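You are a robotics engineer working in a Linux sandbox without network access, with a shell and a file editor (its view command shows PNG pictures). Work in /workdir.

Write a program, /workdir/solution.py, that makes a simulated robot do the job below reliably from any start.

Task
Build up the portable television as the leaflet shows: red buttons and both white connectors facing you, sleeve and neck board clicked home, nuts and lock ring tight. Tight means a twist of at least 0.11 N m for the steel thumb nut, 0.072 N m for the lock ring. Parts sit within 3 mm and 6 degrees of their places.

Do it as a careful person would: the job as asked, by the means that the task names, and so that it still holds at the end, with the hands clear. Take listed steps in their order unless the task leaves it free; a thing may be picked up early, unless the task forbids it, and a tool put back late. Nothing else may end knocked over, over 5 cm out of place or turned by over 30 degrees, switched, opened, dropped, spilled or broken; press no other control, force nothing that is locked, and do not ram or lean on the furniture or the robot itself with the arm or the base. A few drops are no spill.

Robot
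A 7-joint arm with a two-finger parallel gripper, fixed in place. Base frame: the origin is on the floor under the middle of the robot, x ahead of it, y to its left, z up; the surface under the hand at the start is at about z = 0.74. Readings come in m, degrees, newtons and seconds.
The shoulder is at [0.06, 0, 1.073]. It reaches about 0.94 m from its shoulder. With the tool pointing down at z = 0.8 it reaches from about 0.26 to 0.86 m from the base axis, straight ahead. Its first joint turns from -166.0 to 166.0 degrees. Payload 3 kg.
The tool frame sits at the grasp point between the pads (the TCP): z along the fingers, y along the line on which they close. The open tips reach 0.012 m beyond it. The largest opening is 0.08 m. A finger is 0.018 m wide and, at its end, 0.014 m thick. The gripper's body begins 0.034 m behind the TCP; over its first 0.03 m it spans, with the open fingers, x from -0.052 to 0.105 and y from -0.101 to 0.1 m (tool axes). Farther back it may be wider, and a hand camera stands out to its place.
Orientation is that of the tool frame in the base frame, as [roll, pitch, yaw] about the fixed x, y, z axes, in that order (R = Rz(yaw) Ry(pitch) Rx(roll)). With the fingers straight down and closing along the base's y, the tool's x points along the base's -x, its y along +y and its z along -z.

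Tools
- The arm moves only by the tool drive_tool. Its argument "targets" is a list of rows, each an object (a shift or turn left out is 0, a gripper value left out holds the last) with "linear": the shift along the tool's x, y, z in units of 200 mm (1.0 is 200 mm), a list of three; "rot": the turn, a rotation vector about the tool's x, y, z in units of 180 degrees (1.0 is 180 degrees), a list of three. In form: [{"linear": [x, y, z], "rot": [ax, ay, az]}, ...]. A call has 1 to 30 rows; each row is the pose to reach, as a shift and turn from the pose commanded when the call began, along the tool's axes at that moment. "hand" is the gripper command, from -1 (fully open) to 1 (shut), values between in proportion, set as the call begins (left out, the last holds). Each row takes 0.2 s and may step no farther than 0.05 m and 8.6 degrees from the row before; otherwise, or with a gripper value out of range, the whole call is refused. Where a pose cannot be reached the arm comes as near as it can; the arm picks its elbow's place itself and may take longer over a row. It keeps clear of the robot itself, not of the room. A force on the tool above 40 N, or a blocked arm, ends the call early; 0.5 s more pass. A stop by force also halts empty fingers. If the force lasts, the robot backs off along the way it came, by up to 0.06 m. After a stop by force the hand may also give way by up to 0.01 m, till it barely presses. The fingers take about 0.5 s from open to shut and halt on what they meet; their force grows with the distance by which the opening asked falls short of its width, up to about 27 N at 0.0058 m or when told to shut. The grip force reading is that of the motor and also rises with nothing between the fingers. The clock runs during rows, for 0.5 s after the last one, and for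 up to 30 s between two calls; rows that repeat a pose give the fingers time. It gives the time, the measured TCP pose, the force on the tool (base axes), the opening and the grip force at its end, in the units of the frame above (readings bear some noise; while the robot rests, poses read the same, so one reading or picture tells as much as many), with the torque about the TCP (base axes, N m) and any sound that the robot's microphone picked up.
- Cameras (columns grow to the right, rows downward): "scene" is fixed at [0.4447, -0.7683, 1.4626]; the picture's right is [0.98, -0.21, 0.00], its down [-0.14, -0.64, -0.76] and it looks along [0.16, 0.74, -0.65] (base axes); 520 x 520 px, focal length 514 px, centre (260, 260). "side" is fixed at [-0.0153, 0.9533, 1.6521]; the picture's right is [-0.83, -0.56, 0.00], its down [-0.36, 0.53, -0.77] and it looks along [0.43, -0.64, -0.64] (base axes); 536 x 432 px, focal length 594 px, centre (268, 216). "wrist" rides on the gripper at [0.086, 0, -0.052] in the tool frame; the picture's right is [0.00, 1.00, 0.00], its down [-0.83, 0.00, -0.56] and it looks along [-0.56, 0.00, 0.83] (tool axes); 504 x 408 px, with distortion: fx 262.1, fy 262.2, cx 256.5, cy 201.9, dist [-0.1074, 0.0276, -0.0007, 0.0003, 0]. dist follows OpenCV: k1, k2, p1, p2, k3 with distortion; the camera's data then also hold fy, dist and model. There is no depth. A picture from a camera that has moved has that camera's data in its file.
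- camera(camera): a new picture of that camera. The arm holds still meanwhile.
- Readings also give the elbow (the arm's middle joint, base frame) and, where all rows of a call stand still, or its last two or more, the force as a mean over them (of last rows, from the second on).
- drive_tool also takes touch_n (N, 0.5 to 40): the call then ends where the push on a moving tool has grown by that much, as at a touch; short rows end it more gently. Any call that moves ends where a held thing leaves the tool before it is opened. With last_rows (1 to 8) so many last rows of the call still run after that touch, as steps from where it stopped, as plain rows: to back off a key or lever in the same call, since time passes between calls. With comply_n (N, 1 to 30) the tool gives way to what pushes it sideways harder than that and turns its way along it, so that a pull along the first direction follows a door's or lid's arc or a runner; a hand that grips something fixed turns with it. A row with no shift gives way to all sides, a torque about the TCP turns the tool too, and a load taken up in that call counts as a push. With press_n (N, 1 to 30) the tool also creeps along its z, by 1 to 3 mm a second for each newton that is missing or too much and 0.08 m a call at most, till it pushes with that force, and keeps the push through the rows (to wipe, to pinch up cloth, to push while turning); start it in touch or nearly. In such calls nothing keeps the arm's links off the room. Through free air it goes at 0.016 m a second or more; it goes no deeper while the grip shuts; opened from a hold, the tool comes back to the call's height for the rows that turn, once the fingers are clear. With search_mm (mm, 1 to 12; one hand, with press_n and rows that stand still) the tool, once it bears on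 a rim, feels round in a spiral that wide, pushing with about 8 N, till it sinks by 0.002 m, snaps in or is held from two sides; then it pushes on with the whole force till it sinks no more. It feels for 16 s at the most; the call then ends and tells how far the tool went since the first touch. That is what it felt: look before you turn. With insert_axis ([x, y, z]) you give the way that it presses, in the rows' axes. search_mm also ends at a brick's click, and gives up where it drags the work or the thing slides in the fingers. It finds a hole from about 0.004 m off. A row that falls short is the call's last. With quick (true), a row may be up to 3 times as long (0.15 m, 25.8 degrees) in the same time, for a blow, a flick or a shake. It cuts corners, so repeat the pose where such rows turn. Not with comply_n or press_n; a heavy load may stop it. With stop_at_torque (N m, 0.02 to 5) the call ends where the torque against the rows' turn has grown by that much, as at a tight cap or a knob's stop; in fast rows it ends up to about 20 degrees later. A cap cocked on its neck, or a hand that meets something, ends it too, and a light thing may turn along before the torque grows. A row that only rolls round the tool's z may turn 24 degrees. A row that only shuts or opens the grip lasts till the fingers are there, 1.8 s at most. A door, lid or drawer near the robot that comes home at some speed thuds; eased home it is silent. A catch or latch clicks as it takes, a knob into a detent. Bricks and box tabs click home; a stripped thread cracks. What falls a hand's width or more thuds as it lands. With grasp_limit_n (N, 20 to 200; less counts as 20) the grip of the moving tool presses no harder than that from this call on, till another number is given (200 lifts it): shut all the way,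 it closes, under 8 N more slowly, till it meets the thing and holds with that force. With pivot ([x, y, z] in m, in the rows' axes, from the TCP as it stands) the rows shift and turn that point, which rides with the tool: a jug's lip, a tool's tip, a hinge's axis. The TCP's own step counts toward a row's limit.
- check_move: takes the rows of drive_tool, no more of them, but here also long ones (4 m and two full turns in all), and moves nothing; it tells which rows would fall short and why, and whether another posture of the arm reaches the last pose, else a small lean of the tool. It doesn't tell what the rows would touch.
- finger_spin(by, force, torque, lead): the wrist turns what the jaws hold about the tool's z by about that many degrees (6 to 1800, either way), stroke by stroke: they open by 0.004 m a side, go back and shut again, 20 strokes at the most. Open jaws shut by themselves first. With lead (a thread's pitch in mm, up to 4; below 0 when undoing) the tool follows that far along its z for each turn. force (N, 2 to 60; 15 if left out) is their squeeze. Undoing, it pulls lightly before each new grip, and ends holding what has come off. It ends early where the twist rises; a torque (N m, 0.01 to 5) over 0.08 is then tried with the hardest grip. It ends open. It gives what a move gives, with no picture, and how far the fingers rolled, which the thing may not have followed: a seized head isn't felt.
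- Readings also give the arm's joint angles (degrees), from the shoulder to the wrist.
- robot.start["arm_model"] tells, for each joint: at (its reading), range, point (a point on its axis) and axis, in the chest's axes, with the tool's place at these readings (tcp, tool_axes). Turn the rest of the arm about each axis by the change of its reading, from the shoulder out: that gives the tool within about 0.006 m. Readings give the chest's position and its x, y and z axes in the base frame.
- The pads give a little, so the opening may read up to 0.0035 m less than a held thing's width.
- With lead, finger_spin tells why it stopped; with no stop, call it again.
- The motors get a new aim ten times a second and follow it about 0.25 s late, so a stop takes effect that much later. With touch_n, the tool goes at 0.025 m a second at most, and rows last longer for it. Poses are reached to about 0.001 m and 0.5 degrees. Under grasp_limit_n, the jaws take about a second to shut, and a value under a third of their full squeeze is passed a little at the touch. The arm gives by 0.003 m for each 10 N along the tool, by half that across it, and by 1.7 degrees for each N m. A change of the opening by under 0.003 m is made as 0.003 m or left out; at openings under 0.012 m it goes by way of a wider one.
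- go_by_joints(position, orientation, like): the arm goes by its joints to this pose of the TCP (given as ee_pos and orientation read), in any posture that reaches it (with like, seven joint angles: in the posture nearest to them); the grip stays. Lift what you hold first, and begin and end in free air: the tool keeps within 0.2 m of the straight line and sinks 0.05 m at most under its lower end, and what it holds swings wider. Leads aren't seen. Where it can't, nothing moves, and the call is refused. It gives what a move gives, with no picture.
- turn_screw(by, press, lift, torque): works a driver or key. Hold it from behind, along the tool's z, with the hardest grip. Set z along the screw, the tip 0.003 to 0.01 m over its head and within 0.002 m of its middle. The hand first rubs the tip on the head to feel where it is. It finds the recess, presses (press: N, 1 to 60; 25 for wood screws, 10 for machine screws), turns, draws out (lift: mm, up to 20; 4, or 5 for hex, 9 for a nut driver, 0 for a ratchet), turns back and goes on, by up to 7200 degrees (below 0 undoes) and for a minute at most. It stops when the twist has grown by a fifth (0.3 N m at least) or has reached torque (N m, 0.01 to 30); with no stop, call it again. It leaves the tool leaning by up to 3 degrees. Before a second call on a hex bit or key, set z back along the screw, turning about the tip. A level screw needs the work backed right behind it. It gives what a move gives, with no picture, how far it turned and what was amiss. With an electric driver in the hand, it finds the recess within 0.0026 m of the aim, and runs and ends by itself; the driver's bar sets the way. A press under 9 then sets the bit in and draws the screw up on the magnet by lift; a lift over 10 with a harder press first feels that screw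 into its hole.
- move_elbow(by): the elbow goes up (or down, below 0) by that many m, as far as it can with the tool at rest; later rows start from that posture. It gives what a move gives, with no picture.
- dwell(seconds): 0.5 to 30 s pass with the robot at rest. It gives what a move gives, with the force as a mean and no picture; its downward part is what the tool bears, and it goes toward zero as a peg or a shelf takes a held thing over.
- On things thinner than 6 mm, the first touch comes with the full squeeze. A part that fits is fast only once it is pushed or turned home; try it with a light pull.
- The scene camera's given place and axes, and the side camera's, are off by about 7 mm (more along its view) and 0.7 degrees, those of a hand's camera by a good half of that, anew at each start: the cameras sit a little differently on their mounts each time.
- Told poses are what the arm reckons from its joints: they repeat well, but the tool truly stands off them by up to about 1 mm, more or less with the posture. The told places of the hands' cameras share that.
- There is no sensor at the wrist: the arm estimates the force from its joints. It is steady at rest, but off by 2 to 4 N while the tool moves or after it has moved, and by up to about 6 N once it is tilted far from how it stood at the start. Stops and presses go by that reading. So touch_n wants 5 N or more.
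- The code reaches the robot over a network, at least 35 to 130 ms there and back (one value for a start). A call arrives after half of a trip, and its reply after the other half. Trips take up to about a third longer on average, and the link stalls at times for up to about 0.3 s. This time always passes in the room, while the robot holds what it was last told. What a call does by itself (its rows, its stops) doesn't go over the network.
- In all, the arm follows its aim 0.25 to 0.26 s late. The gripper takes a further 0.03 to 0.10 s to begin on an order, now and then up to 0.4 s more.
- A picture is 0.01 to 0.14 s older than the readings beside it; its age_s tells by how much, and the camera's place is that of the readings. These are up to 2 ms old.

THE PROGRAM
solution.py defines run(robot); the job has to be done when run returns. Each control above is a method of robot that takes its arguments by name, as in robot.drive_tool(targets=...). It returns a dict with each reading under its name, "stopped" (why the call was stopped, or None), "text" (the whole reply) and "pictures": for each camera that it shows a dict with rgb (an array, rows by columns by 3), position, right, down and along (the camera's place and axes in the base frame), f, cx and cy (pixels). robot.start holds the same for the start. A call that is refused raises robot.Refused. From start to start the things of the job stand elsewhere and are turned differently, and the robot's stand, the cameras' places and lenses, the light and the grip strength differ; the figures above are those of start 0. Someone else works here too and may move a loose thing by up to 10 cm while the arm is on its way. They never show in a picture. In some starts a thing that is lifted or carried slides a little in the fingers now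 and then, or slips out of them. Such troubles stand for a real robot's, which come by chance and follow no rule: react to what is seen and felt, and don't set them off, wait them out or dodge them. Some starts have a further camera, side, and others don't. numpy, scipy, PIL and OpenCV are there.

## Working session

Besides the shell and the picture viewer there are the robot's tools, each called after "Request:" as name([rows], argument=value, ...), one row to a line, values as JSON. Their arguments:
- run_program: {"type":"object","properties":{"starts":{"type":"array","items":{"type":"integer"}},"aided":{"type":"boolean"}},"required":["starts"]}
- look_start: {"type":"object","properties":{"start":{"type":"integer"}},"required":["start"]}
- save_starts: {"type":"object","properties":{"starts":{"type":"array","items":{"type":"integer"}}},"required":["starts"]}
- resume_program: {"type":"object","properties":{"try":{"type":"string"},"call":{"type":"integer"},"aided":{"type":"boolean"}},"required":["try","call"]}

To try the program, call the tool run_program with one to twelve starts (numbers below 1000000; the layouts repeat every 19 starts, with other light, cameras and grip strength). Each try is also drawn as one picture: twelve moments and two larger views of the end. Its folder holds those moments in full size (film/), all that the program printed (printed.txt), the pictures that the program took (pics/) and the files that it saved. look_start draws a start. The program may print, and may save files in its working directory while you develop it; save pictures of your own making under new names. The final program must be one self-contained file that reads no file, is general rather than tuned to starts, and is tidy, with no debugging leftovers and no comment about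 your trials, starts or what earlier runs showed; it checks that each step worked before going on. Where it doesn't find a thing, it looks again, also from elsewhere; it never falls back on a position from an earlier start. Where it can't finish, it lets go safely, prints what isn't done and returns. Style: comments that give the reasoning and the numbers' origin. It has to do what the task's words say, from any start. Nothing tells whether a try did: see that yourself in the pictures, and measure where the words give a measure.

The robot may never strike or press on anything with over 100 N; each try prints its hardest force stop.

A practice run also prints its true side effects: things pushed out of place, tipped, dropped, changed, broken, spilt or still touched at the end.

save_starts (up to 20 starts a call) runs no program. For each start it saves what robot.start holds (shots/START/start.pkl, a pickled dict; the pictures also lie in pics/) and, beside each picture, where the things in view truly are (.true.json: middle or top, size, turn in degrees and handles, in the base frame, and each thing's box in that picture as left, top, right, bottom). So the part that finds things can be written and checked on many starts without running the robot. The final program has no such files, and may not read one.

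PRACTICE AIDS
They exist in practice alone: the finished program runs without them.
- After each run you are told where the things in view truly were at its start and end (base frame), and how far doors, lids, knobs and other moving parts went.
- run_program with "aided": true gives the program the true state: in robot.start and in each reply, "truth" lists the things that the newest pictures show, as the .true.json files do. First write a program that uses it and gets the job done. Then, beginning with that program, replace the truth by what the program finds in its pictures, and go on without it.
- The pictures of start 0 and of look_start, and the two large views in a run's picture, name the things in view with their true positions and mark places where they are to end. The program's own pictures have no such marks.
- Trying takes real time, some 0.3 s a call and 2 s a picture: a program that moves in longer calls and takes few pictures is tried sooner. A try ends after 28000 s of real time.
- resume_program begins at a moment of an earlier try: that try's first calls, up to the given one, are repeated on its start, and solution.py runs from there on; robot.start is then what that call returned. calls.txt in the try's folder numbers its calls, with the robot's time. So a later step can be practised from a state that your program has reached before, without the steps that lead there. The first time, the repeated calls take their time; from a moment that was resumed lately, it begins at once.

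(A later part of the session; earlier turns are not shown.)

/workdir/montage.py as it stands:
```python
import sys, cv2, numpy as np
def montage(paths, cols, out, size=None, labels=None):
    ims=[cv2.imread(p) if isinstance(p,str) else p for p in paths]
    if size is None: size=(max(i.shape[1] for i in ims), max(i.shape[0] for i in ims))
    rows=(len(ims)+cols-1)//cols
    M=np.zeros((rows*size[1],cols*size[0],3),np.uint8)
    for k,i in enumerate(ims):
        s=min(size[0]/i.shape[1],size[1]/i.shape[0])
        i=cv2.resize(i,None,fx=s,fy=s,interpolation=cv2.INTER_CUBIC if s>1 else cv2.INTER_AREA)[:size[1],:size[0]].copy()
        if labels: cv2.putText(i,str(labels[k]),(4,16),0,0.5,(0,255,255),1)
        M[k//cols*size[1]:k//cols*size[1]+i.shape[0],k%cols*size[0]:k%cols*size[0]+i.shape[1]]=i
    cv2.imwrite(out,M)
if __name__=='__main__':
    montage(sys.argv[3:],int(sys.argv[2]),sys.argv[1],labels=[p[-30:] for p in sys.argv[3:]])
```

```bash
cd /workdir
cat > lib1.py <<'E'
import numpy as np, cv2, time
from scipy.spatial.transform import Rotation as Rot
np.set_printoptions(precision=4,suppress=True,linewidth=200)
def Rz(a): return Rot.from_euler('z',a,degrees=True).as_matrix()
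def Ry(a): return Rot.from_euler('y',a,degrees=True).as_matrix()
def Rx(a): return Rot.from_euler('x',a,degrees=True).as_matrix()
DOWN=np.diag([-1.,1,-1]); CAM=np.array([0.086,0,-0.052]); UP=np.array([0,0,1.])
def att(yaw,tilt=0,roll=0): return Rz(yaw)@Ry(tilt)@Rx(roll)@DOWN
class Arm:
    def __init__(s,robot):
        s.r=robot; s.take(robot.start)
        M=s.R@DOWN; y,s.tilt,s.roll=Rot.from_matrix(M).as_euler('ZYX',degrees=True)
        q=s.o['joint angles']; e=q[0]+q[2]-q[6]; s.yaw=e+(y-e+180)%360-180
    def take(s,o):
        s.o=o; s.p=np.array(o['ee_pos']); s.R=Rot.from_euler('xyz',o['orientation'],degrees=True).as_matrix()
        return o
    def show(s,tag):
        o=s.o; extra=[l for l in o['text'].split('\n') if l.split(':')[0] not in ('time','ee_pos','orientation','wrist_force','torque','opening','grip_force','joint angles','elbow','chest position','chest axes',"joints allow a turn about the tool's z of",'truth')]
        print(tag,'t',o['time'],o['ee_pos'],o['orientation'],'F',o['wrist_force'],'T',o['torque'],'w',o['opening'],o['grip_force'],o['joint angles'],extra)
    def go(s,p=None,yaw=None,tilt=None,roll=None,step=0.04,astep=7.5,hold=0,**kw):
        p=s.p.copy() if p is None else np.array(p,float)
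        a1=np.array([s.yaw if yaw is None else yaw,s.tilt if tilt is None else tilt,s.roll if roll is None else roll])
        while True:
            a0=np.array([s.yaw,s.tilt,s.roll])
            n=max(1,int(np.ceil(max(np.linalg.norm(p-s.p)/step,np.linalg.norm(a1-a0)/astep)))); m=min(n,30-hold)
            rows=[{'linear':list(s.R.T@(p-s.p)*k/n/0.2),'rot':list(Rot.from_matrix(s.R.T@att(*(a0+(a1-a0)*k/n))).as_rotvec()/np.pi)} for k in range(1,m+1)]
            if m>22 and np.linalg.norm(a1-a0)*m/n>170: m=22; rows=rows[:m]
            o=s.take(s.r.drive_tool(targets=rows+[rows[-1]]*hold,**kw))
            s.yaw,s.tilt,s.roll=a0+(a1-a0)*m/n
            if o['stopped'] or 'out of reach' in o['text']:
                y,s.tilt,s.roll=Rot.from_matrix(s.R@DOWN).as_euler('ZYX',degrees=True); s.yaw+=(y-s.yaw+180)%360-180
                s.show('STOP'); return o
            if m==n: return o
    def by(s,d,step=0.02,hold=0,**kw):
        d=np.array(d,float); n=max(1,int(np.ceil(np.linalg.norm(d)/step)))
        rows=[{'linear':list(s.R.T@d*k/n/0.2),'rot':[0,0,0]} for k in range(1,n+1)]
        return s.take(s.r.drive_tool(targets=rows+[rows[-1]]*hold,**kw))
    def settle(s,p,tol=0.00025):
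        for k in range(6):
            e=np.array(p)-s.p
            if np.abs(e).max()<tol: break
            s.go(p)
        print('settled',k,(np.array(p)-s.p)*1000)
    def grip(s,w,rows=1,**kw):
        return s.take(s.r.drive_tool(targets=[{'linear':[0,0,0],'rot':[0,0,0]}]*rows,hand=float(1-2*w/0.08),**kw))
    def pic(s,name='wrist'):
        o=s.r.camera(camera=name); s.truth=o.get('truth'); return o['pictures'][name]
    def tell(s,name,cam='scene'):
        s.pic(cam)
        for t in s.truth:
            if name in t['name']: print('   TRUTH',{k:v for k,v in t.items() if k not in('box','size')})
E
cat > solution.py <<'E'
exec(open('/workdir/lib1.py').read())
N=np.array([0.625,-0.08,0])
def run(robot):
    a=Arm(robot)
    a.go([0.5,-0.2,1.05],0,0,0); a.go([0.711,-0.37,0.85],hand=-1)
    a.go([0.7125,-0.37,0.80]); a.pic(); a.go([0.7135,-0.37,0.783]); a.settle([0.7135,-0.37,0.783]); a.pic()
    a.grip(0,grasp_limit_n=20); a.show('grip'); a.pic()
    a.by([0,0,0.05],0.01); a.show('lift'); a.pic(); a.tell('button')
    a.go([0.50,-0.30,0.84]); a.go([0.50,-0.08,0.83]); a.go([0.534,-0.08,0.812]); a.go([0.534,-0.08,0.802]); a.settle([0.534,-0.08,0.802]); a.pic(); a.show('above')
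    a.by([0,0,-0.028],0.003,touch_n=6); a.show('down'); a.pic(); a.tell('button')
    a.grip(0.075); a.by([0,0,0.02]); a.go([0.48,-0.08,0.85]); a.pic(); a.tell('button')
    # speaker
    a.go([0.48,0.05,1.03]); a.go([0.723,0.158,1.03],9); a.go([0.723,0.158,0.80],hand=-0.3); a.go([0.723,0.158,0.767]); a.settle([0.723,0.158,0.767]); a.pic()
    a.grip(0,grasp_limit_n=200); a.show('grip'); a.pic()
    a.by([0,0,0.05],0.01); a.show('lift'); a.pic(); a.tell('speaker')
    a.go([0.70,0.158,1.05]); a.go([0.625,-0.225,1.05],90); a.go([0.6252,-0.2248,0.80]); a.pic(); a.go([0.6252,-0.2248,0.788]); a.settle([0.6252,-0.2248,0.788]); a.pic(); a.show('above')
    a.by([0,0,-0.02],0.003,touch_n=6); a.show('down'); a.pic(); a.tell('speaker')
    a.grip(0.045); a.by([0,0,0.06]); a.pic(); a.tell('speaker')
E
```

```text
(no output)
```

Request:
run_program(starts=[11], aided=true)

```text
start 11: the program ran to its end; ended at 60 s after 67 calls; force stops 0; side effects: none; picture: runs/008_start11/film.png
truly, at the start (base frame, m): oval speaker middle [0.723, 0.158, 0.754], turned -171.0 degrees; button board middle [0.711, -0.37, 0.768], turned -90.0 degrees; degaussing loop middle [0.54, 0.203, 0.744], turned 99.0 degrees; deflection yoke middle [0.711, 0.295, 0.766], turned 142.0 degrees; yoke clamp middle [0.772, -0.141, 0.745], turned 47.0 degrees; purity ring middle [0.635, -0.41, 0.761], turned -90.0 degrees; purity ring middle [0.555, -0.34, 0.761], turned -90.0 degrees; four-pole ring middle [0.555, -0.48, 0.761], turned -90.0 degrees; four-pole ring middle [0.635, -0.34, 0.761], turned -90.0 degrees; six-pole ring middle [0.555, -0.41, 0.761], turned -90.0 degrees; six-pole ring middle [0.635, -0.48, 0.761], turned -90.0 degrees; steel thumb nut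 middle [0.637, -0.297, 0.748], turned 34.0 degrees; steel thumb nut middle [0.77, -0.213, 0.748], turned -143.0 degrees; magnet sleeve middle [0.626, -0.538, 0.755], turned 9.0 degrees; lock ring middle [0.763, -0.395, 0.745], turned -57.0 degrees; neck board middle [0.79, -0.002, 0.751], turned -43.0 degrees
truly, at the end (base frame, m): oval speaker middle [0.628, -0.224, 0.766], turned -90.0 degrees; button board middle [0.462, -0.088, 0.744], turned -74.0 degrees; degaussing loop middle [0.54, 0.203, 0.744], turned 99.0 degrees; deflection yoke middle [0.711, 0.295, 0.766], turned 142.0 degrees; yoke clamp middle [0.772, -0.141, 0.745], turned 47.0 degrees; purity ring middle [0.635, -0.41, 0.761], turned -90.0 degrees; purity ring middle [0.555, -0.34, 0.761], turned -90.0 degrees; four-pole ring middle [0.555, -0.48, 0.761], turned -90.0 degrees; four-pole ring middle [0.635, -0.34, 0.761], turned -90.0 degrees; six-pole ring middle [0.555, -0.41, 0.761], turned -90.0 degrees; six-pole ring middle [0.635, -0.48, 0.761], turned -90.0 degrees; steel thumb nut middle [0.637, -0.297, 0.748], turned 34.0 degrees; steel thumb nut middle [0.77, -0.213, 0.748], turned -143.0 degrees; magnet sleeve middle [0.626, -0.538, 0.755], turned 9.0 degrees; lock ring middle [0.763, -0.395, 0.745], turned -57.0 degrees; neck board middle [0.79, -0.002, 0.751], turned -43.0 degrees
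TRUTH {'name': 'button board', 'centre': [0.711, -0.37, 0.818], 'yaw': -90.0, 'tilt': 1, 'foot_top_z': [0.798, 0.838]}
settled 2 [-0.2  0.   0.1]
above t 23.9 [0.5342, -0.08, 0.8019] [-180.0, -0.3, -180.0] F [1.5, 1.1, -1.1] T [-0.23, 0.27, 0.13] w 0.0595 19.6 [3.2, 20.4, -11.1, 139.9, 10.9, 20.7, -17.4] []
down t 25.1 [0.534, -0.0797, 0.7986] [-180.0, -0.2, -180.0] F [1.2, 0.9, 0.8] T [-0.15, 0.27, 0.15] w 0.0595 19.0 [3.1, 20.9, -10.9, 139.9, 11.1, 20.2, -17.6] ["stopped in row 3: the force on the tool changed by as much as was asked; the commanded pose now lies on the row's line, as far along as the tool got"]
   TRUTH {'name': 'button board', 'centre': [0.531, -0.08, 0.784], 'yaw': -90.0, 'tilt': 1, 'foot_top_z': [0.764, 0.804]}
   TRUTH {'name': 'button board', 'centre': [0.462, -0.088, 0.744], 'yaw': -74.0, 'tilt': 90, 'foot_top_z': [0.74, 0.749]}
settled 5 [0.1 0.2 0.5]
grip t 41.4 [0.7229, 0.1579, 0.7664] [-179.9, -0.1, -171.1] F [-0.2, 0.1, -0.1] T [0.18, 0.05, 0.18] w 0.0333 28.5 [15.8, 48.1, -2.7, 93.4, 3.1, 38.6, 2.7] ['mean force: [0.05, 0.12, -0.15]']
lift t 43.2 [0.7229, 0.1582, 0.8166] [-179.9, -0.1, -171.1] F [-1.1, 1.4, -3.6] T [-0.16, -0.1, 0.06] w 0.0333 28.6 [16.0, 42.3, -2.9, 95.3, 2.7, 42.6, 2.9] []
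   TRUTH {'name': 'oval speaker', 'centre': [0.723, 0.158, 0.804], 'yaw': -171.0, 'tilt': 0, 'foot_top_z': [0.79, 0.818]}
STOP t 51.1 [0.6242, -0.2249, 0.7883] [179.7, 0.2, -90.1] F [-0.4, 2.3, -2.8] T [-0.21, -0.21, 0.02] w 0.0333 29.2 [-14.3, 35.9, -7.3, 113.0, 8.2, 31.8, -117.1] ['the forearm leant on something, up to 10 N', 'stops so far: 1', 'stopped in row 1: the arm was blocked (forearm on something outside); the commanded pose is now the measured one']
settled 5 [-0.2  0.1  0.1]
above t 55.8 [0.6254, -0.2249, 0.7879] [179.8, 0.1, -90.2] F [0.4, 0.9, -3.7] T [0.14, -0.09, 0.05] w 0.0333 28.5 [-14.4, 36.1, -7.2, 112.9, 8.2, 31.7, -117.0] ['stops so far: 1']
down t 57.8 [0.6278, -0.2256, 0.779] [-179.6, 0.2, -90.1] F [1.5, 2.3, -3.0] T [-0.27, 0.24, 0.32] w 0.0333 29.0 [-14.9, 37.4, -6.6, 112.4, 8.5, 30.4, -117.4] ['the forearm leant on something, up to 39 N', 'stops so far: 2', 'stopped in row 7: the arm was blocked (forearm on something outside); the commanded pose is now the measured one']
   TRUTH {'name': 'oval speaker', 'centre': [0.628, -0.225, 0.767], 'yaw': -90.0, 'tilt': 2, 'foot_top_z': [0.751, 0.782]}
   TRUTH {'name': 'oval speaker', 'centre': [0.628, -0.224, 0.766], 'yaw': -90.0, 'tilt': 0, 'foot_top_z': [0.752, 0.78]}
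```

```bash
cd /workdir; R=$(ls -d runs/*_start11 | tail -1); echo $R; cat $R/printed.txt | head -c 3000; ls $R/pics | grep wrist.png | tr '\n' ' '; tail -1 $R/calls.txt
```

```text
runs/008_start11
settled 5 [-0.6  0.7  0.5]
grip t 13.5 [0.7141, -0.3705, 0.7827] [179.9, 0.0, -179.9] F [-0.9, 2.9, -3.2] T [-0.05, -0.19, 0.09] w 0.0597 19.5 [-21.1, 59.6, -12.3, 69.8, 13.6, 52.0, -35.9] ['mean force: [-1.75, 1.86, -3.34]']
lift t 15.2 [0.7138, -0.37, 0.8324] [180.0, 0.0, -179.9] F [-0.2, -0.3, -3.2] T [0.05, 0.09, 0.08] w 0.0595 19.6 [-20.6, 54.3, -12.9, 71.8, 12.7, 55.3, -35.6] []
   TRUTH {'name': 'button board', 'centre': [0.711, -0.37, 0.818], 'yaw': -90.0, 'tilt': 1, 'foot_top_z': [0.798, 0.838]}
settled 2 [-0.2  0.   0.1]
above t 23.9 [0.5342, -0.08, 0.8019] [-180.0, -0.3, -180.0] F [1.5, 1.1, -1.1] T [-0.23, 0.27, 0.13] w 0.0595 19.6 [3.2, 20.4, -11.1, 139.9, 10.9, 20.7, -17.4] []
down t 25.1 [0.534, -0.0797, 0.7986] [-180.0, -0.2, -180.0] F [1.2, 0.9, 0.8] T [-0.15, 0.27, 0.15] w 0.0595 19.0 [3.1, 20.9, -10.9, 139.9, 11.1, 20.2, -17.6] ["stopped in row 3: the force on the tool changed by as much as was asked; the commanded pose now lies on the row's line, as far along as the tool got"]
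   TRUTH {'name': 'button board', 'centre': [0.531, -0.08, 0.784], 'yaw': -90.0, 'tilt': 1, 'foot_top_z': [0.764, 0.804]}
   TRUTH {'name': 'button board', 'centre': [0.462, -0.088, 0.744], 'yaw': -74.0, 'tilt': 90, 'foot_top_z': [0.74, 0.749]}
settled 5 [0.1 0.2 0.5]
grip t 41.4 [0.7229, 0.1579, 0.7664] [-179.9, -0.1, -171.1] F [-0.2, 0.1, -0.1] T [0.18, 0.05, 0.18] w 0.0333 28.5 [15.8, 48.1, -2.7, 93.4, 3.1, 38.6, 2.7] ['mean force: [0.05, 0.12, -0.15]']
lift t 43.2 [0.7229, 0.1582, 0.8166] [-179.9, -0.1, -171.1] F [-1.1, 1.4, -3.6] T [-0.16, -0.1, 0.06] w 0.0333 28.6 [16.0, 42.3, -2.9, 95.3, 2.7, 42.6, 2.9] []
   TRUTH {'name': 'oval speaker', 'centre': [0.723, 0.158, 0.804], 'yaw': -171.0, 'tilt': 0, 'foot_top_z': [0.79, 0.818]}
STOP t 51.1 [0.6242, -0.2249, 0.7883] [179.7, 0.2, -90.1] F [-0.4, 2.3, -2.8] T [-0.21, -0.21, 0.02] w 0.0333 29.2 [-14.3, 35.9, -7.3, 113.0, 8.2, 31.8, -117.1] ['the forearm leant on something, up to 10 N', 'stops so far: 1', 'stopped in row 1: the arm was blocked (forearm on something outside); the commanded pose is now the measured one']
settled 5 [-0.2  0.1  0.1]
above t 55.8 [0.6254, -0.2249, 0.7879] [179.8, 0.1, -90.2] F [0.4, 0.9, -3.7] T [0.14, -0.09, 0.05] w 0.0333 28.5 [-14.4, 36.1, -7.2, 112.9, 8.2, 31.7, -117.0] ['stops so far: 1']
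down t 57.8 [0.6278, -0.2256, 0.779] [-179.6, 0.2, -90.1] F [1.5, 2.3, -3.0] T [-0.27, 0.24, 0.32] w 0.0333 29.0 [-14.9, 37.4, -6.6, 112.4, 8.5, 30.4, -117.4] ['the forearm leant on something, up to 39 N', 'stops so far: 2', 'stopped in row 7: the arm was blocked (forearm on something outside); the commanded pose is now the measured one']
   TRUTH {'name': 'oval speaker', 'centre': [0.628, -0.225, 0.767], 'yaw': -90.0, 'tilt': 2, 'foot_top_z': [0.751, 0.782]}
   TRUTH {'name': 'oval speaker', 'centre': [0.628, -0.224, 0.766], 'yaw': -90.0, 'tilt': 0, 'foot_top_z': [0.752, 0.78]}
000_wrist.png 005_wrist.png 014_wrist.png 016_wrist.png 018_wrist.png 027_wrist.png 029_wrist.png 034_wrist.png 048_wrist.png 050_wrist.png 052_wrist.png 058_wrist.png 067_wrist.png 069_wrist.png 073_wrist.png 67 60.3 s camera
```

```bash
cd /workdir; ls runs/008_start11/film runs/008_start11/pics | grep -v json | tr '\n' ' '; python3 -c "
from montage import *
import glob
R='runs/008_start11/pics/'
s=sorted(glob.glob(R+'*scene.png'))
montage([cv2.imread(s[-2])[30:400,60:430],R+'067_wrist.png',R+'027_wrist.png'],3,'tmp/a.png',(600,560))"
```

```text
runs/008_start11/film: 00_0s.png 01_6s.png 02_15s.png 03_21s.png 04_25s.png 05_28s.png 06_40s.png 07_43s.png 08_50s.png 09_55s.png 10_60s.png 11_60s.png  runs/008_start11/pics: 000_scene.png 000_side.png 000_wrist.png 005_wrist.png 014_wrist.png 016_wrist.png 018_wrist.png 019_scene.png 027_wrist.png 029_wrist.png 030_scene.png 034_wrist.png 035_scene.png 048_wrist.png 050_wrist.png 052_wrist.png 053_scene.png 058_wrist.png 067_wrist.png 069_wrist.png 070_scene.png 073_wrist.png 074_scene.png 
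```

View /workdir/tmp/a.png

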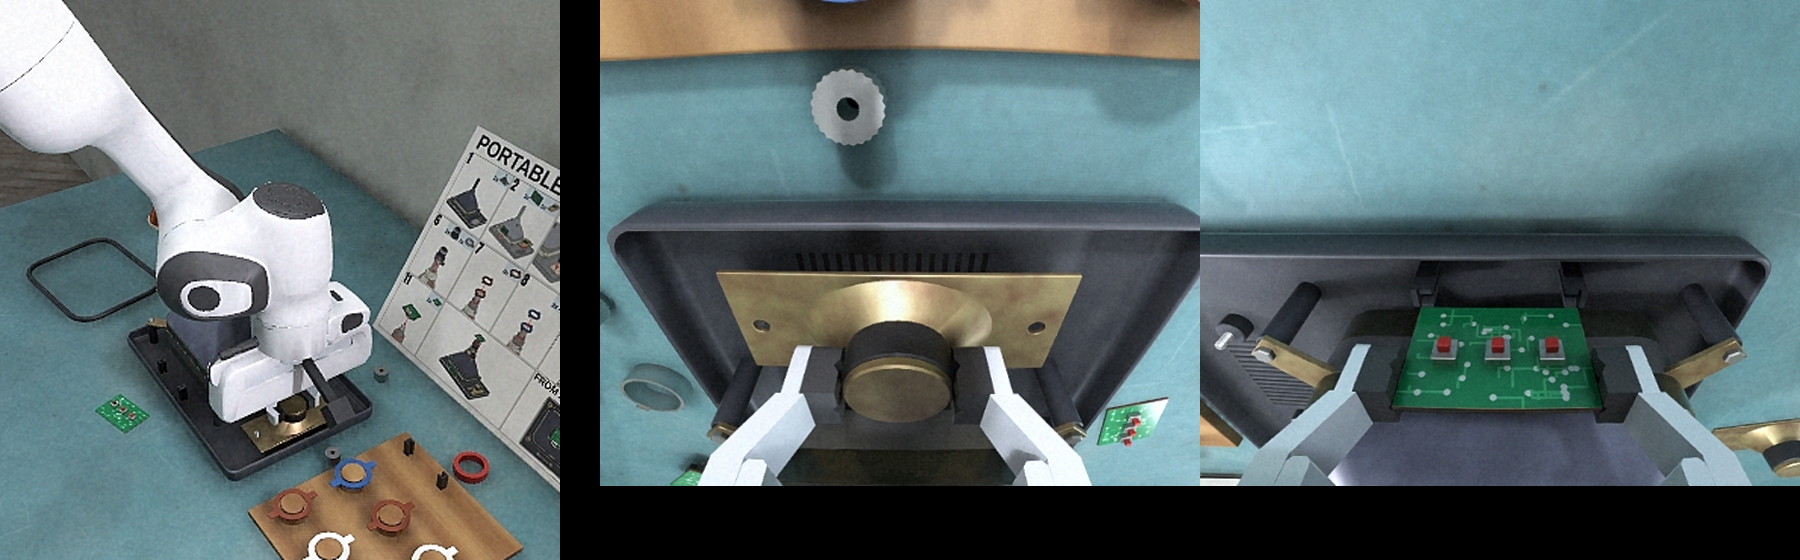

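```bash
cd /workdir
cat > kin.py <<'E'
SHOULDER=np.array([0.06,0,1.073])
LIMITS=np.array([[-164,164],[-99,99],[-164,164],[6,174],[-164,164],[-33,179],[-209,119.]])
UPPER,FORE,CRANK,WRIST,TOOL=0.316,0.384,0.0825,0.088,0.207
def dot(a,b): return (a*b).sum(-1,keepdims=True)
def turn(v,axis,deg):
    a=np.radians(deg)[...,None]; return v*np.cos(a)+np.cross(axis,v)*np.sin(a)
def angle(a,b,axis): return np.degrees(np.arctan2(dot(np.cross(a,b),axis),dot(a,b)))[...,0]
def forward(q):
    q=np.asarray(q,float); z=np.broadcast_to(UP,q.shape[:-1]+(3,))
    a2=turn(np.array([0,1.,0]),z,q[...,0]); a3=turn(z,a2,q[...,1]); a4=turn(a2,a3,q[...,2]); a5=turn(a3,a4,q[...,3])
    E=SHOULDER+UPPER*a3+CRANK*np.cross(a4,a3); W=E+FORE*a5-CRANK*np.cross(a4,a5)
    a6=turn(a4,a5,q[...,4]); tz=turn(a5,a6,q[...,5]); ty=turn(a6,tz,q[...,6])
    return W+WRIST*np.cross(tz,a6)+TOOL*tz,np.stack([np.cross(ty,tz),ty,tz],-1),E,W,a5,a6
def inverse(p,R,step=3.):
    z=R[:,2]; f=p-TOOL*z-SHOULDER
    q7=angle(np.cross(f,z),R[:,1],z)+np.arange(-180,180,step); q7=(q7+225)%360-225
    a6=turn(R[:,1],z,-q7); u=np.cross(z,a6); d=f-WRIST*u
    l1,l2=np.hypot(UPPER,CRANK),np.hypot(FORE,CRANK)
    out=[]
    with np.errstate(invalid='ignore'):
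        q4=np.arctan2(CRANK,UPPER)+np.arctan2(CRANK,FORE)+np.arccos((dot(d,d)-l1**2-l2**2)/(2*l1*l2))
        A=FORE+UPPER*np.cos(q4)+CRANK*np.sin(q4); B=CRANK*(np.cos(q4)-1)-UPPER*np.sin(q4)
        for sign in (-1,1):
            q6=np.arctan2(dot(d,u),dot(d,z))+sign*np.arccos(A/np.hypot(dot(d,u),dot(d,z)))
            a5=np.cos(q6)*z+np.sin(q6)*u; x5=(d-A*a5)/B; a4=np.cross(a5,x5); a3=np.cos(q4)*a5-np.sin(q4)*x5
            for side in (1,-1):
                q1=np.arctan2(side*a3[:,1],side*a3[:,0]); a2=np.c_[-np.sin(q1),np.cos(q1),0*q1]
                out.append(np.c_[np.degrees(np.c_[q1,side*np.arccos(a3[:,2])]),angle(a2,a4,a3),np.degrees(q4),angle(a4,a6,a5),np.degrees(q6),q7])
        q=np.concatenate(out)
        return q[((q>LIMITS[:,0]+2)&(q<LIMITS[:,1]-2)).all(1)]
def track(q,p,R,n=10,w=np.ones(7)):
    q=np.array(q,float); p0,R0=forward(q)[:2]; rv=Rot.from_matrix(R@R0.T).as_rotvec()
    for k in list(range(1,n+1))+[n,n]:
        P,Rs=forward(np.vstack([q,q+np.eye(7)*0.01]))[:2]
        J=np.c_[P[1:]-P[0],Rot.from_matrix(Rs[1:]@Rs[0].T).as_rotvec()].T/0.01
        e=np.r_[p0+(p-p0)*k/n-P[0],(Rot.from_rotvec(rv*k/n)*Rot.from_matrix(R0@Rs[0].T)).as_rotvec()]
        q=q+w*(np.linalg.pinv(J*w)@e)
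    return q
E
sed -i 's/tz=turn(a5,a6,q\[...,5\])/tz=turn(a5,a6,q[...,5])/' kin.py
python3 -c "
exec(open('lib1.py').read());exec(open('kin.py').read())
for q in ([22.05, -36.19, 0.43, 148.37, 0.33, 67.84, 22.23],[163.7, -98.8, -113.1, 36.0, -98.1, 32.8, -146.6],[-14.4, 36.1, -7.2, 112.9, 8.2, 31.7, -117.0]):
    p,R,E,W,a5,a6=forward(q);print(p,Rot.from_matrix(R).as_euler('xyz',degrees=True),E)
    Q=inverse(p,R);print(len(Q),Q[np.abs(Q-q).sum(1).argmin()],np.abs(forward(Q)[0]-p).max(),np.abs(forward(Q)[1]-R).max())
d=np.array([0.625,-0.08,0.972])-W;print(d@a6,d@a5,d@np.cross(a6,a5))
print(track([-21.1, 59.6, -12.3, 69.8, 13.6, 52.0, -35.9],np.array([0.7138, -0.37, 0.8324]),DOWN),[-20.6, 54.3, -12.9, 71.8, 12.7, 55.3, -35.6])
print(track([11.8, 9.8, 3.1, 159.9, -2.3, 10.2, -73.2],np.array([0.42,0.1,0.8]),att(175)),[-7.5, 10.7, 18.5, 159.3, -18.5, 11.0, -146.1])
print(track([22.05, -36.19, 0.43, 148.37, 0.33, 67.84, 22.23],np.array([0.5,-.16,1.1]),DOWN),[8.3, -16.6, -26.3, 130.5, -8.0, 64.7, -13.6])
Q=inverse(np.array([0.674,-0.225,0.767]),att(90),6);print(Q[(abs(Q[:,0])<110)&(abs(Q[:,4])<100)].round(0)[::2])
"

```

```text
[0.3875 0.1361 1.1011] [ 179.9599   -0.0386 -179.9575] [-0.0515 -0.0445  1.3767]
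71 [ 22.6396 -36.189   -0.0877 148.3702  -0.      67.839   22.5263] 4.440892098500626e-16 2.220446049250313e-15
[0.9379 0.0799 0.765 ] [-179.6187  -40.0011    0.042 ] [ 0.3763 -0.0134  0.9927]
20 [ -11.5834   91.7224   43.5519   36.4454  -73.3928   25.7248 -147.1408] 5.551115123125783e-16 8.881784197001252e-16
[ 0.625  -0.2255  0.7879] [179.8139   0.1351 -90.2347] [ 0.3018 -0.0728  1.2801]
48 [ -13.6421   36.1641   -7.9435  112.8769    9.0346   31.7626 -117.5523] 6.661338147750939e-16 1.887379141862766e-15
0.12950429395492416 0.03060313984813798 -0.005342968686508845
[-20.4176  54.2533 -13.0932  71.9365  12.9349  55.2217 -35.6188] [-20.6, 54.3, -12.9, 71.8, 12.7, 55.3, -35.6]
[  -6.3848   10.6903   17.6963  159.296   -17.2056   10.9892 -147.0686] [-7.5, 10.7, 18.5, 159.3, -18.5, 11.0, -146.1]
[ 10.0064 -16.9474 -27.7899 130.5178  -8.6368  64.8219 -13.0503] [8.3, -16.6, -26.3, 130.5, -8.0, 64.7, -13.6]
[[  30.   71.  -61.   96.   71.   61. -146.]
 [  11.   52.  -34.   99.   41.   43. -134.]
 [  -5.   46.  -16.  101.   19.   36. -122.]
 [ -20.   44.    0.  101.   -0.   35. -110.]
 [ -35.   46.   16.  101.  -19.   36.  -98.]
 [ -51.   52.   34.   99.  -41.   43.  -86.]
 [ -70.   71.   61.   96.  -71.   61.  -74.]]
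```

```bash
cd /workdir
cat >> lib1.py <<'E'
exec(open('/workdir/kin.py').read())
def joints(a,p,yaw,tilt,like):
    R=att(yaw,tilt); Q=inverse(np.array(p),R,1.); q=Q[np.abs(Q-like).sum(1).argmin()]; t=a.o['time']
    a.take(a.r.go_by_joints(position=list(map(float,p)),orientation=list(Rot.from_matrix(R).as_euler('xyz',degrees=True)),like=list(q)))
    a.yaw,a.tilt,a.roll=yaw,tilt,0
    print('asked',q.round(1),'dt',round(a.o['time']-t,1)); a.show('joints')
E
cat > solution.py <<'E'
exec(open('/workdir/lib1.py').read())
def run(robot):
    a=Arm(robot)
    rng=np.random.default_rng(0)
    def rows(D): return a.take(robot.drive_tool(targets=[{'linear':list(a.R.T@d/0.2),'rot':[0,0,0]} for d in D]))
    for p,yaw,tilt,like in (([.625,-.08,1.02],0,0,[-8,0,0,130,0,50,-8]),([.625,-.08,1.03],0,52,[-8,30,0,60,0,130,-8]),([.674,-.225,1.05],90,0,[-45,30,28,100,-30,50,-90]),([.674,-.225,.85],90,0,[-45,45,28,100,-30,40,-90]),([.674,-.225,.84],90,0,[-51,52,34,99,-41,43,-86])):
        joints(a,p,yaw,tilt,like)
        P=np.array(p)
        for trial in range(2):
            T=P+rng.normal(0,0.001,3); s=''
            for k in range(6):
                rows([T-a.p]); s+=f' {((a.p-T)*1000).round(1)}'
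            print('plain',s)
        for trial in range(2):
            T=P+rng.normal(0,0.001,3); s=''
            for k in range(3):
                d=T-a.p
                rows([d+0.002*(1-i/10)*np.array([np.cos(i*np.pi/2),np.sin(i*np.pi/2),np.cos(i*np.pi/2+0.8)]) for i in range(11)]); s+=f' {((a.p-T)*1000).round(1)}'
            print('dither',s,a.o['orientation'])
E
```

```text
(no output)
```

Request:
run_program(starts=[11])

```text
start 11: the program ran to its end; ended at 140 s after 95 calls; force stops 0; side effects: none; picture: runs/009_start11/film.png
truly, at the start (base frame, m): oval speaker middle [0.723, 0.158, 0.754], turned -171.0 degrees; button board middle [0.711, -0.37, 0.768], turned -90.0 degrees; degaussing loop middle [0.54, 0.203, 0.744], turned 99.0 degrees; deflection yoke middle [0.711, 0.295, 0.766], turned 142.0 degrees; yoke clamp middle [0.772, -0.141, 0.745], turned 47.0 degrees; purity ring middle [0.635, -0.41, 0.761], turned -90.0 degrees; purity ring middle [0.555, -0.34, 0.761], turned -90.0 degrees; four-pole ring middle [0.555, -0.48, 0.761], turned -90.0 degrees; four-pole ring middle [0.635, -0.34, 0.761], turned -90.0 degrees; six-pole ring middle [0.555, -0.41, 0.761], turned -90.0 degrees; six-pole ring middle [0.635, -0.48, 0.761], turned -90.0 degrees; steel thumb nut middle [0.637, -0.297, 0.748], turned 34.0 degrees; steel thumb nut middle [0.77, -0.213, 0.748], turned -143.0 degrees; magnet sleeve middle [0.626, -0.538, 0.755], turned 9.0 degrees; lock ring middle [0.763, -0.395, 0.745], turned -57.0 degrees; neck board middle [0.79, -0.002, 0.751], turned -43.0 degrees
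truly, at the end (base frame, m): oval speaker middle [0.723, 0.158, 0.754], turned -171.0 degrees; button board middle [0.711, -0.37, 0.768], turned -90.0 degrees; degaussing loop middle [0.54, 0.203, 0.744], turned 99.0 degrees; deflection yoke middle [0.711, 0.295, 0.766], turned 142.0 degrees; yoke clamp middle [0.772, -0.141, 0.745], turned 47.0 degrees; purity ring middle [0.635, -0.41, 0.761], turned -90.0 degrees; purity ring middle [0.555, -0.34, 0.761], turned -90.0 degrees; four-pole ring middle [0.555, -0.48, 0.761], turned -90.0 degrees; four-pole ring middle [0.635, -0.34, 0.761], turned -90.0 degrees; six-pole ring middle [0.555, -0.41, 0.761], turned -90.0 degrees; six-pole ring middle [0.635, -0.48, 0.761], turned -90.0 degrees; steel thumb nut middle [0.637, -0.297, 0.748], turned 34.0 degrees; steel thumb nut middle [0.77, -0.213, 0.748], turned -143.0 degrees; magnet sleeve middle [0.626, -0.538, 0.755], turned 9.0 degrees; lock ring middle [0.763, -0.395, 0.745], turned -57.0 degrees; neck board middle [0.79, -0.002, 0.751], turned -43.0 degrees
2 -1. ] [1.1 0.2 0.8] [180.0, 0.0, 180.0]
dither  [-0.3  0.1 -0.4] [-0.3 -0.5 -0. ] [ 0.5  0.8 -0.2] [180.0, 0.0, 180.0]
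asked [ -4.9  46.2  -1.6  56.8  -5.2 128.7  -7.8] dt 2.5
joints t 29.9 [0.6249, -0.0803, 1.0303] [179.9, -52.0, -179.9] F [0.4, 0.9, -4.1] T [-0.03, 0.07, 0.19] w 0.0801 0.1 [-4.9, 46.1, -1.6, 57.0, -5.1, 128.6, -7.9] []
plain  [-0.3  0.6 -0.5] [0.7 0.  0.8] [-0.6 -0.5 -0.5] [-0.2  0.6 -0.5] [0.6 0.  0.6] [-0.9 -0.5 -0.7]
plain  [-0.4  0.4  0.7] [ 0.7 -0.4 -0.4] [-0.2  0.2  0.1] [ 0.8  0.  -0.3] [-0.3  0.1  0.2] [-0.4 -0.1  0.3]
dither  [ 0.4  0.2 -0.2] [ 0.1 -0.2  0. ] [-0.3 -0.6  0. ] [179.8, -52.0, -179.8]
dither  [0.2 0.7 0. ] [ 0.  -0.4  0.2] [-0.8  0.3 -0.6] [179.8, -52.0, -179.8]
asked [ -45.1   21.8   29.    95.2  -11.4   65.9 -103.1] dt 3.1
joints t 59.2 [0.6736, -0.2249, 1.05] [179.9, 0.2, -89.9] F [0.1, 0.3, -3.1] T [-0.04, -0.03, 0.04] w 0.0801 0.0 [-42.8, 21.4, 26.3, 95.1, -10.0, 66.0, -104.1] []
plain  [ 0.2  0.  -0.4] [0.1 0.2 0.7] [ 0.1  0.3 -0.3] [-0.5 -0.9 -0.4] [0.5 0.5 0.1] [-0.1 -0.3 -0.1]
plain  [0.4 0.2 0.4] [0.5 0.2 0.3] [-0.6 -0.3 -0.4] [-0.5  0.1 -0.3] [ 0.6 -0.   0.4] [-0.1 -0.3  0.1]
dither  [0.6 0.3 0.1] [-0.1 -0.2 -0.1] [-0.4  0.4 -0.7] [179.8, 0.2, -90.0]
dither  [ 0.3 -0.7  0.7] [-0.6  0.6 -0.2] [ 0.4 -0.   0.3] [179.8, 0.2, -90.0]
asked [-45.5  38.6  28.1 102.4 -24.5  45.1 -95.1] dt 1.3
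joints t 86.7 [0.6743, -0.2247, 0.8504] [180.0, -0.1, -89.7] F [-2.1, -0.8, -2.3] T [0.14, -0.08, 0.1] w 0.0801 0.1 [-44.8, 38.3, 27.3, 102.4, -23.9, 45.0, -95.7] []
plain  [-0.2 -0.1 -0.4] [-0.2  0.  -0.5] [-0.3 -0.1  0.4] [ 0.5 -0.6  0.6] [ 0.3  0.8 -0.6] [-0.7 -0.4  0.4]
plain  [-0.1  0.4 -0.3] [ 0.8 -0.3 -0.2] [-0.2  0.3 -0. ] [-0.2  0.3 -0. ] [ 0.  -1.1 -0.2] [-0.1  0.6  0.8]
dither  [-0.3 -0.1  0. ] [ 0.7  0.3 -0.5] [-0.2 -0.7  0.2] [180.0, -0.1, -89.8]
dither  [ 0.2 -0.2  0. ] [-0.4  0.5 -0.1] [ 0.6 -0.3  0.1] [180.0, -0.1, -89.8]
asked [-52.4  42.7  36.  101.6 -33.2  46.7 -90.1] dt 1.2
joints t 114.1 [0.6742, -0.2251, 0.8402] [180.0, -0.1, -89.8] F [-3.4, 1.7, 0.2] T [-0.27, -0.31, 0.25] w 0.0801 0.0 [-51.2, 42.1, 34.6, 101.8, -31.9, 46.2, -91.0] []
plain  [-0.1 -0.  -0.2] [-0.1 -0.   0. ] [-0.1 -0.1 -0.1] [-0.1 -0.1 -0.1] [-0.1 -0.1 -0.1] [0.5 0.6 0. ]
plain  [-0.1 -0.1  0.4] [ 0.  -0.3  0.1] [ 0.  -0.3  0.2] [ 0.7  0.4 -0.8] [-0.8  0.2  0.2] [-0.2 -0.4  0.1]
dither  [0.1 0.4 0.4] [ 0.6 -0.1 -0.3] [-0.8 -0.1 -0.1] [180.0, -0.1, -89.8]
dither  [ 0.1 -0.   0.5] [ 0.5  0.5 -0. ] [ 0.2 -0.3  0.1] [180.0, -0.1, -89.8]
```

```bash
cd /workdir; R=$(ls -d runs/*_start11 | tail -1); echo $R; cat $R/printed.txt | head -n 16
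```

```text
runs/009_start11
asked [ -8.1   6.9   0.  117.7  -0.   55.4  -8.1] dt 1.3
joints t 1.3 [0.6256, -0.0796, 1.0196] [180.0, -0.2, -179.9] F [-1.3, 1.7, -1.0] T [0.01, 0.06, 0.11] w 0.0801 0.1 [-7.6, 7.0, -0.4, 117.5, 0.1, 55.6, -8.1] []
plain  [-0.5 -0.9  0.1] [-0.   0.1  0.1] [-0.   0.   0.2] [-0.   0.   0.2] [-0.   0.   0.2] [-0.   0.   0.2]
plain  [-0.   0.4 -0.9] [-0.   0.5  0.3] [-0.7 -0.6  0.5] [ 0.8  0.  -0.6] [-0.   0.6  0.4] [-0.6 -0.3 -0.7]
dither  [ 0.6 -0.6  1. ] [-0.6  0.2 -1. ] [1.1 0.2 0.8] [180.0, 0.0, 180.0]
dither  [-0.3  0.1 -0.4] [-0.3 -0.5 -0. ] [ 0.5  0.8 -0.2] [180.0, 0.0, 180.0]
asked [ -4.9  46.2  -1.6  56.8  -5.2 128.7  -7.8] dt 2.5
joints t 29.9 [0.6249, -0.0803, 1.0303] [179.9, -52.0, -179.9] F [0.4, 0.9, -4.1] T [-0.03, 0.07, 0.19] w 0.0801 0.1 [-4.9, 46.1, -1.6, 57.0, -5.1, 128.6, -7.9] []
plain  [-0.3  0.6 -0.5] [0.7 0.  0.8] [-0.6 -0.5 -0.5] [-0.2  0.6 -0.5] [0.6 0.  0.6] [-0.9 -0.5 -0.7]
plain  [-0.4  0.4  0.7] [ 0.7 -0.4 -0.4] [-0.2  0.2  0.1] [ 0.8  0.  -0.3] [-0.3  0.1  0.2] [-0.4 -0.1  0.3]
dither  [ 0.4  0.2 -0.2] [ 0.1 -0.2  0. ] [-0.3 -0.6  0. ] [179.8, -52.0, -179.8]
dither  [0.2 0.7 0. ] [ 0.  -0.4  0.2] [-0.8  0.3 -0.6] [179.8, -52.0, -179.8]
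asked [ -45.1   21.8   29.    95.2  -11.4   65.9 -103.1] dt 3.1
joints t 59.2 [0.6736, -0.2249, 1.05] [179.9, 0.2, -89.9] F [0.1, 0.3, -3.1] T [-0.04, -0.03, 0.04] w 0.0801 0.0 [-42.8, 21.4, 26.3, 95.1, -10.0, 66.0, -104.1] []
plain  [ 0.2  0.  -0.4] [0.1 0.2 0.7] [ 0.1  0.3 -0.3] [-0.5 -0.9 -0.4] [0.5 0.5 0.1] [-0.1 -0.3 -0.1]
plain  [0.4 0.2 0.4] [0.5 0.2 0.3] [-0.6 -0.3 -0.4] [-0.5  0.1 -0.3] [ 0.6 -0.   0.4] [-0.1 -0.3  0.1]
```

```bash
cd /workdir
python3 - <<'E'
s=open('lib1.py').read()
a=s.index('class Arm'); b=s.index("exec(open('/workdir/kin.py')")
s=s[:a]+'''class Arm:
    def __init__(s,robot):
        s.r=robot; s.take(robot.start); s.sync()
    def sync(s):
        s.p,s.R=s.mp.copy(),s.mR.copy()
    def take(s,o):
        s.o=o; s.mp=np.array(o['ee_pos']); s.mR=Rot.from_euler('xyz',o['orientation'],degrees=True).as_matrix(); s.q=np.array(o['joint angles'])
        return o
    def show(s,tag):
        o=s.o; extra=[l[:300] for l in o['text'].split('\\n') if l.split(':')[0] not in ('time','ee_pos','orientation','wrist_force','torque','opening','grip_force','joint angles','elbow','chest position','chest axes',"joints allow a turn about the tool's z of",'truth','mean force')]
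        print(tag,'t',o['time'],o['ee_pos'],o['orientation'],'F',o['wrist_force'],'T',o['torque'],'w',o['opening'],o['grip_force'],extra)
    def go(s,p=None,R=None,step=0.04,astep=7.5,hold=0,**kw):
        p=s.p.copy() if p is None else np.array(p,float); R=s.R if R is None else R
        d=p-s.p; rv=Rot.from_matrix(s.R.T@R).as_rotvec()
        n=max(1,int(np.ceil(max(np.linalg.norm(d)/step,np.degrees(np.linalg.norm(rv))/astep))))
        rows=[{'linear':list(s.R.T@d*k/n/0.2),'rot':list(rv*k/n/np.pi)} for k in range(1,n+1)]
        o=s.take(s.r.drive_tool(targets=rows+[rows[-1]]*hold,**kw))
        if "on the row's line" in o['text'] and d@d>1e-8:
            s.p=s.p+d*((s.mp-s.p)@d)/(d@d)
        elif o['stopped'] or 'out of reach' in o['text'] or 'press_n' in kw: s.sync(); s.show('STOP')
        else: s.p,s.R=p,R
        return o
    def by(s,d,step=0.02,**kw): return s.go(s.p+np.array(d),step=step,**kw)
    def j(s,p,yaw=0,tilt=0,like=None,roll=0):
        R=att(yaw,tilt,roll); p=np.array(p,float); Q=inverse(p,R,1.)
        az=np.degrees(np.arctan2(p[1],p[0]-.06))
        q=Q[(np.abs(Q[:,[0,2]]-([az,0] if like is None else [az-like,like])).sum(1)+0.3*abs(Q[:,4])).argmin()]
        s.take(s.r.go_by_joints(position=list(map(float,p)),orientation=list(Rot.from_matrix(R).as_euler('xyz',degrees=True)),like=list(q)))
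        s.p,s.R=p,R
        if s.o['stopped']: s.show('STOPJ'); s.sync()
    def grip(s,w,rows=1,**kw):
        return s.take(s.r.drive_tool(targets=[{'linear':[0,0,0],'rot':[0,0,0]}]*rows,hand=float(1-2*w/0.08),**kw))
    def pic(s,name='wrist'):
        o=s.r.camera(camera=name); s.truth=o.get('truth'); return o['pictures'][name]
    def tell(s,name,cam='wrist'):
        s.pic(cam)
        for t in s.truth:
            if name in t['name']: print('   TRUTH',*[v for k,v in t.items() if k not in('box','size')])
'''+"exec(open('/workdir/kin.py').read())\n"
open('lib1.py','w').write(s)
E
cat > solution.py <<'E'
exec(open('/workdir/lib1.py').read())
N=np.array([0.625,-0.08,0])
def run(robot):
    a=Arm(robot)
    a.j([0.6,-0.37,1.05],like=15); a.j([0.7108,-0.37,0.85]); a.go([0.7108,-0.37,0.783])
    a.grip(0,grasp_limit_n=20); a.show('grip'); a.pic()
    a.by([0,0,0.05],0.01); a.tell('button')
    a.j([0.48,-0.30,0.84]); a.j([0.48,-0.08,0.83]); a.j([0.534,-0.08,0.812]); a.go([0.534,-0.08,0.802]); a.tell('button'); a.show('above')
    a.by([0,0,-0.028],0.003,touch_n=6); a.show('down'); a.tell('button')
    a.grip(0.075); a.by([0,0,0.02]); a.go([0.48,-0.08,0.85]); a.tell('button')
    a.go([0.48,-0.08,1.05]); a.j([0.723,0.158,1.03],9); a.go([0.723,0.158,0.80],hand=-0.3); a.go([0.723,0.158,0.767])
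    a.grip(0,grasp_limit_n=200); a.by([0,0,0.05],0.01); a.tell('speaker')
    a.go([0.70,0.158,1.05]); a.j([0.625,-0.225,1.05],90,like=25); a.go([0.625,-0.225,0.80]); a.go([0.625,-0.225,0.788]); a.tell('speaker'); a.show('above')
    a.by([0,0,-0.02],0.003,touch_n=6); a.show('down'); a.tell('speaker')
    a.grip(0.045); a.by([0,0,0.06]); a.tell('speaker')
    # nut
    a.j([0.637,-0.297,0.83],90,like=20); a.grip(0.03); a.go([0.637,-0.297,0.757]); a.pic(); a.grip(0); a.show('nut'); a.tell('nut')
    a.by([0,0,0.05]); a.j([0.576,-0.225,0.81],90,like=25); a.go([0.576,-0.225,0.78]); a.tell('nut'); a.show('above')
    a.by([0,0,-0.015],0.002,touch_n=6); a.show('down'); a.tell('nut')
    a.take(robot.finger_spin(by=60,lead=0.8)); a.show('spin'); a.tell('nut')
E
```

```text
(no output)
```

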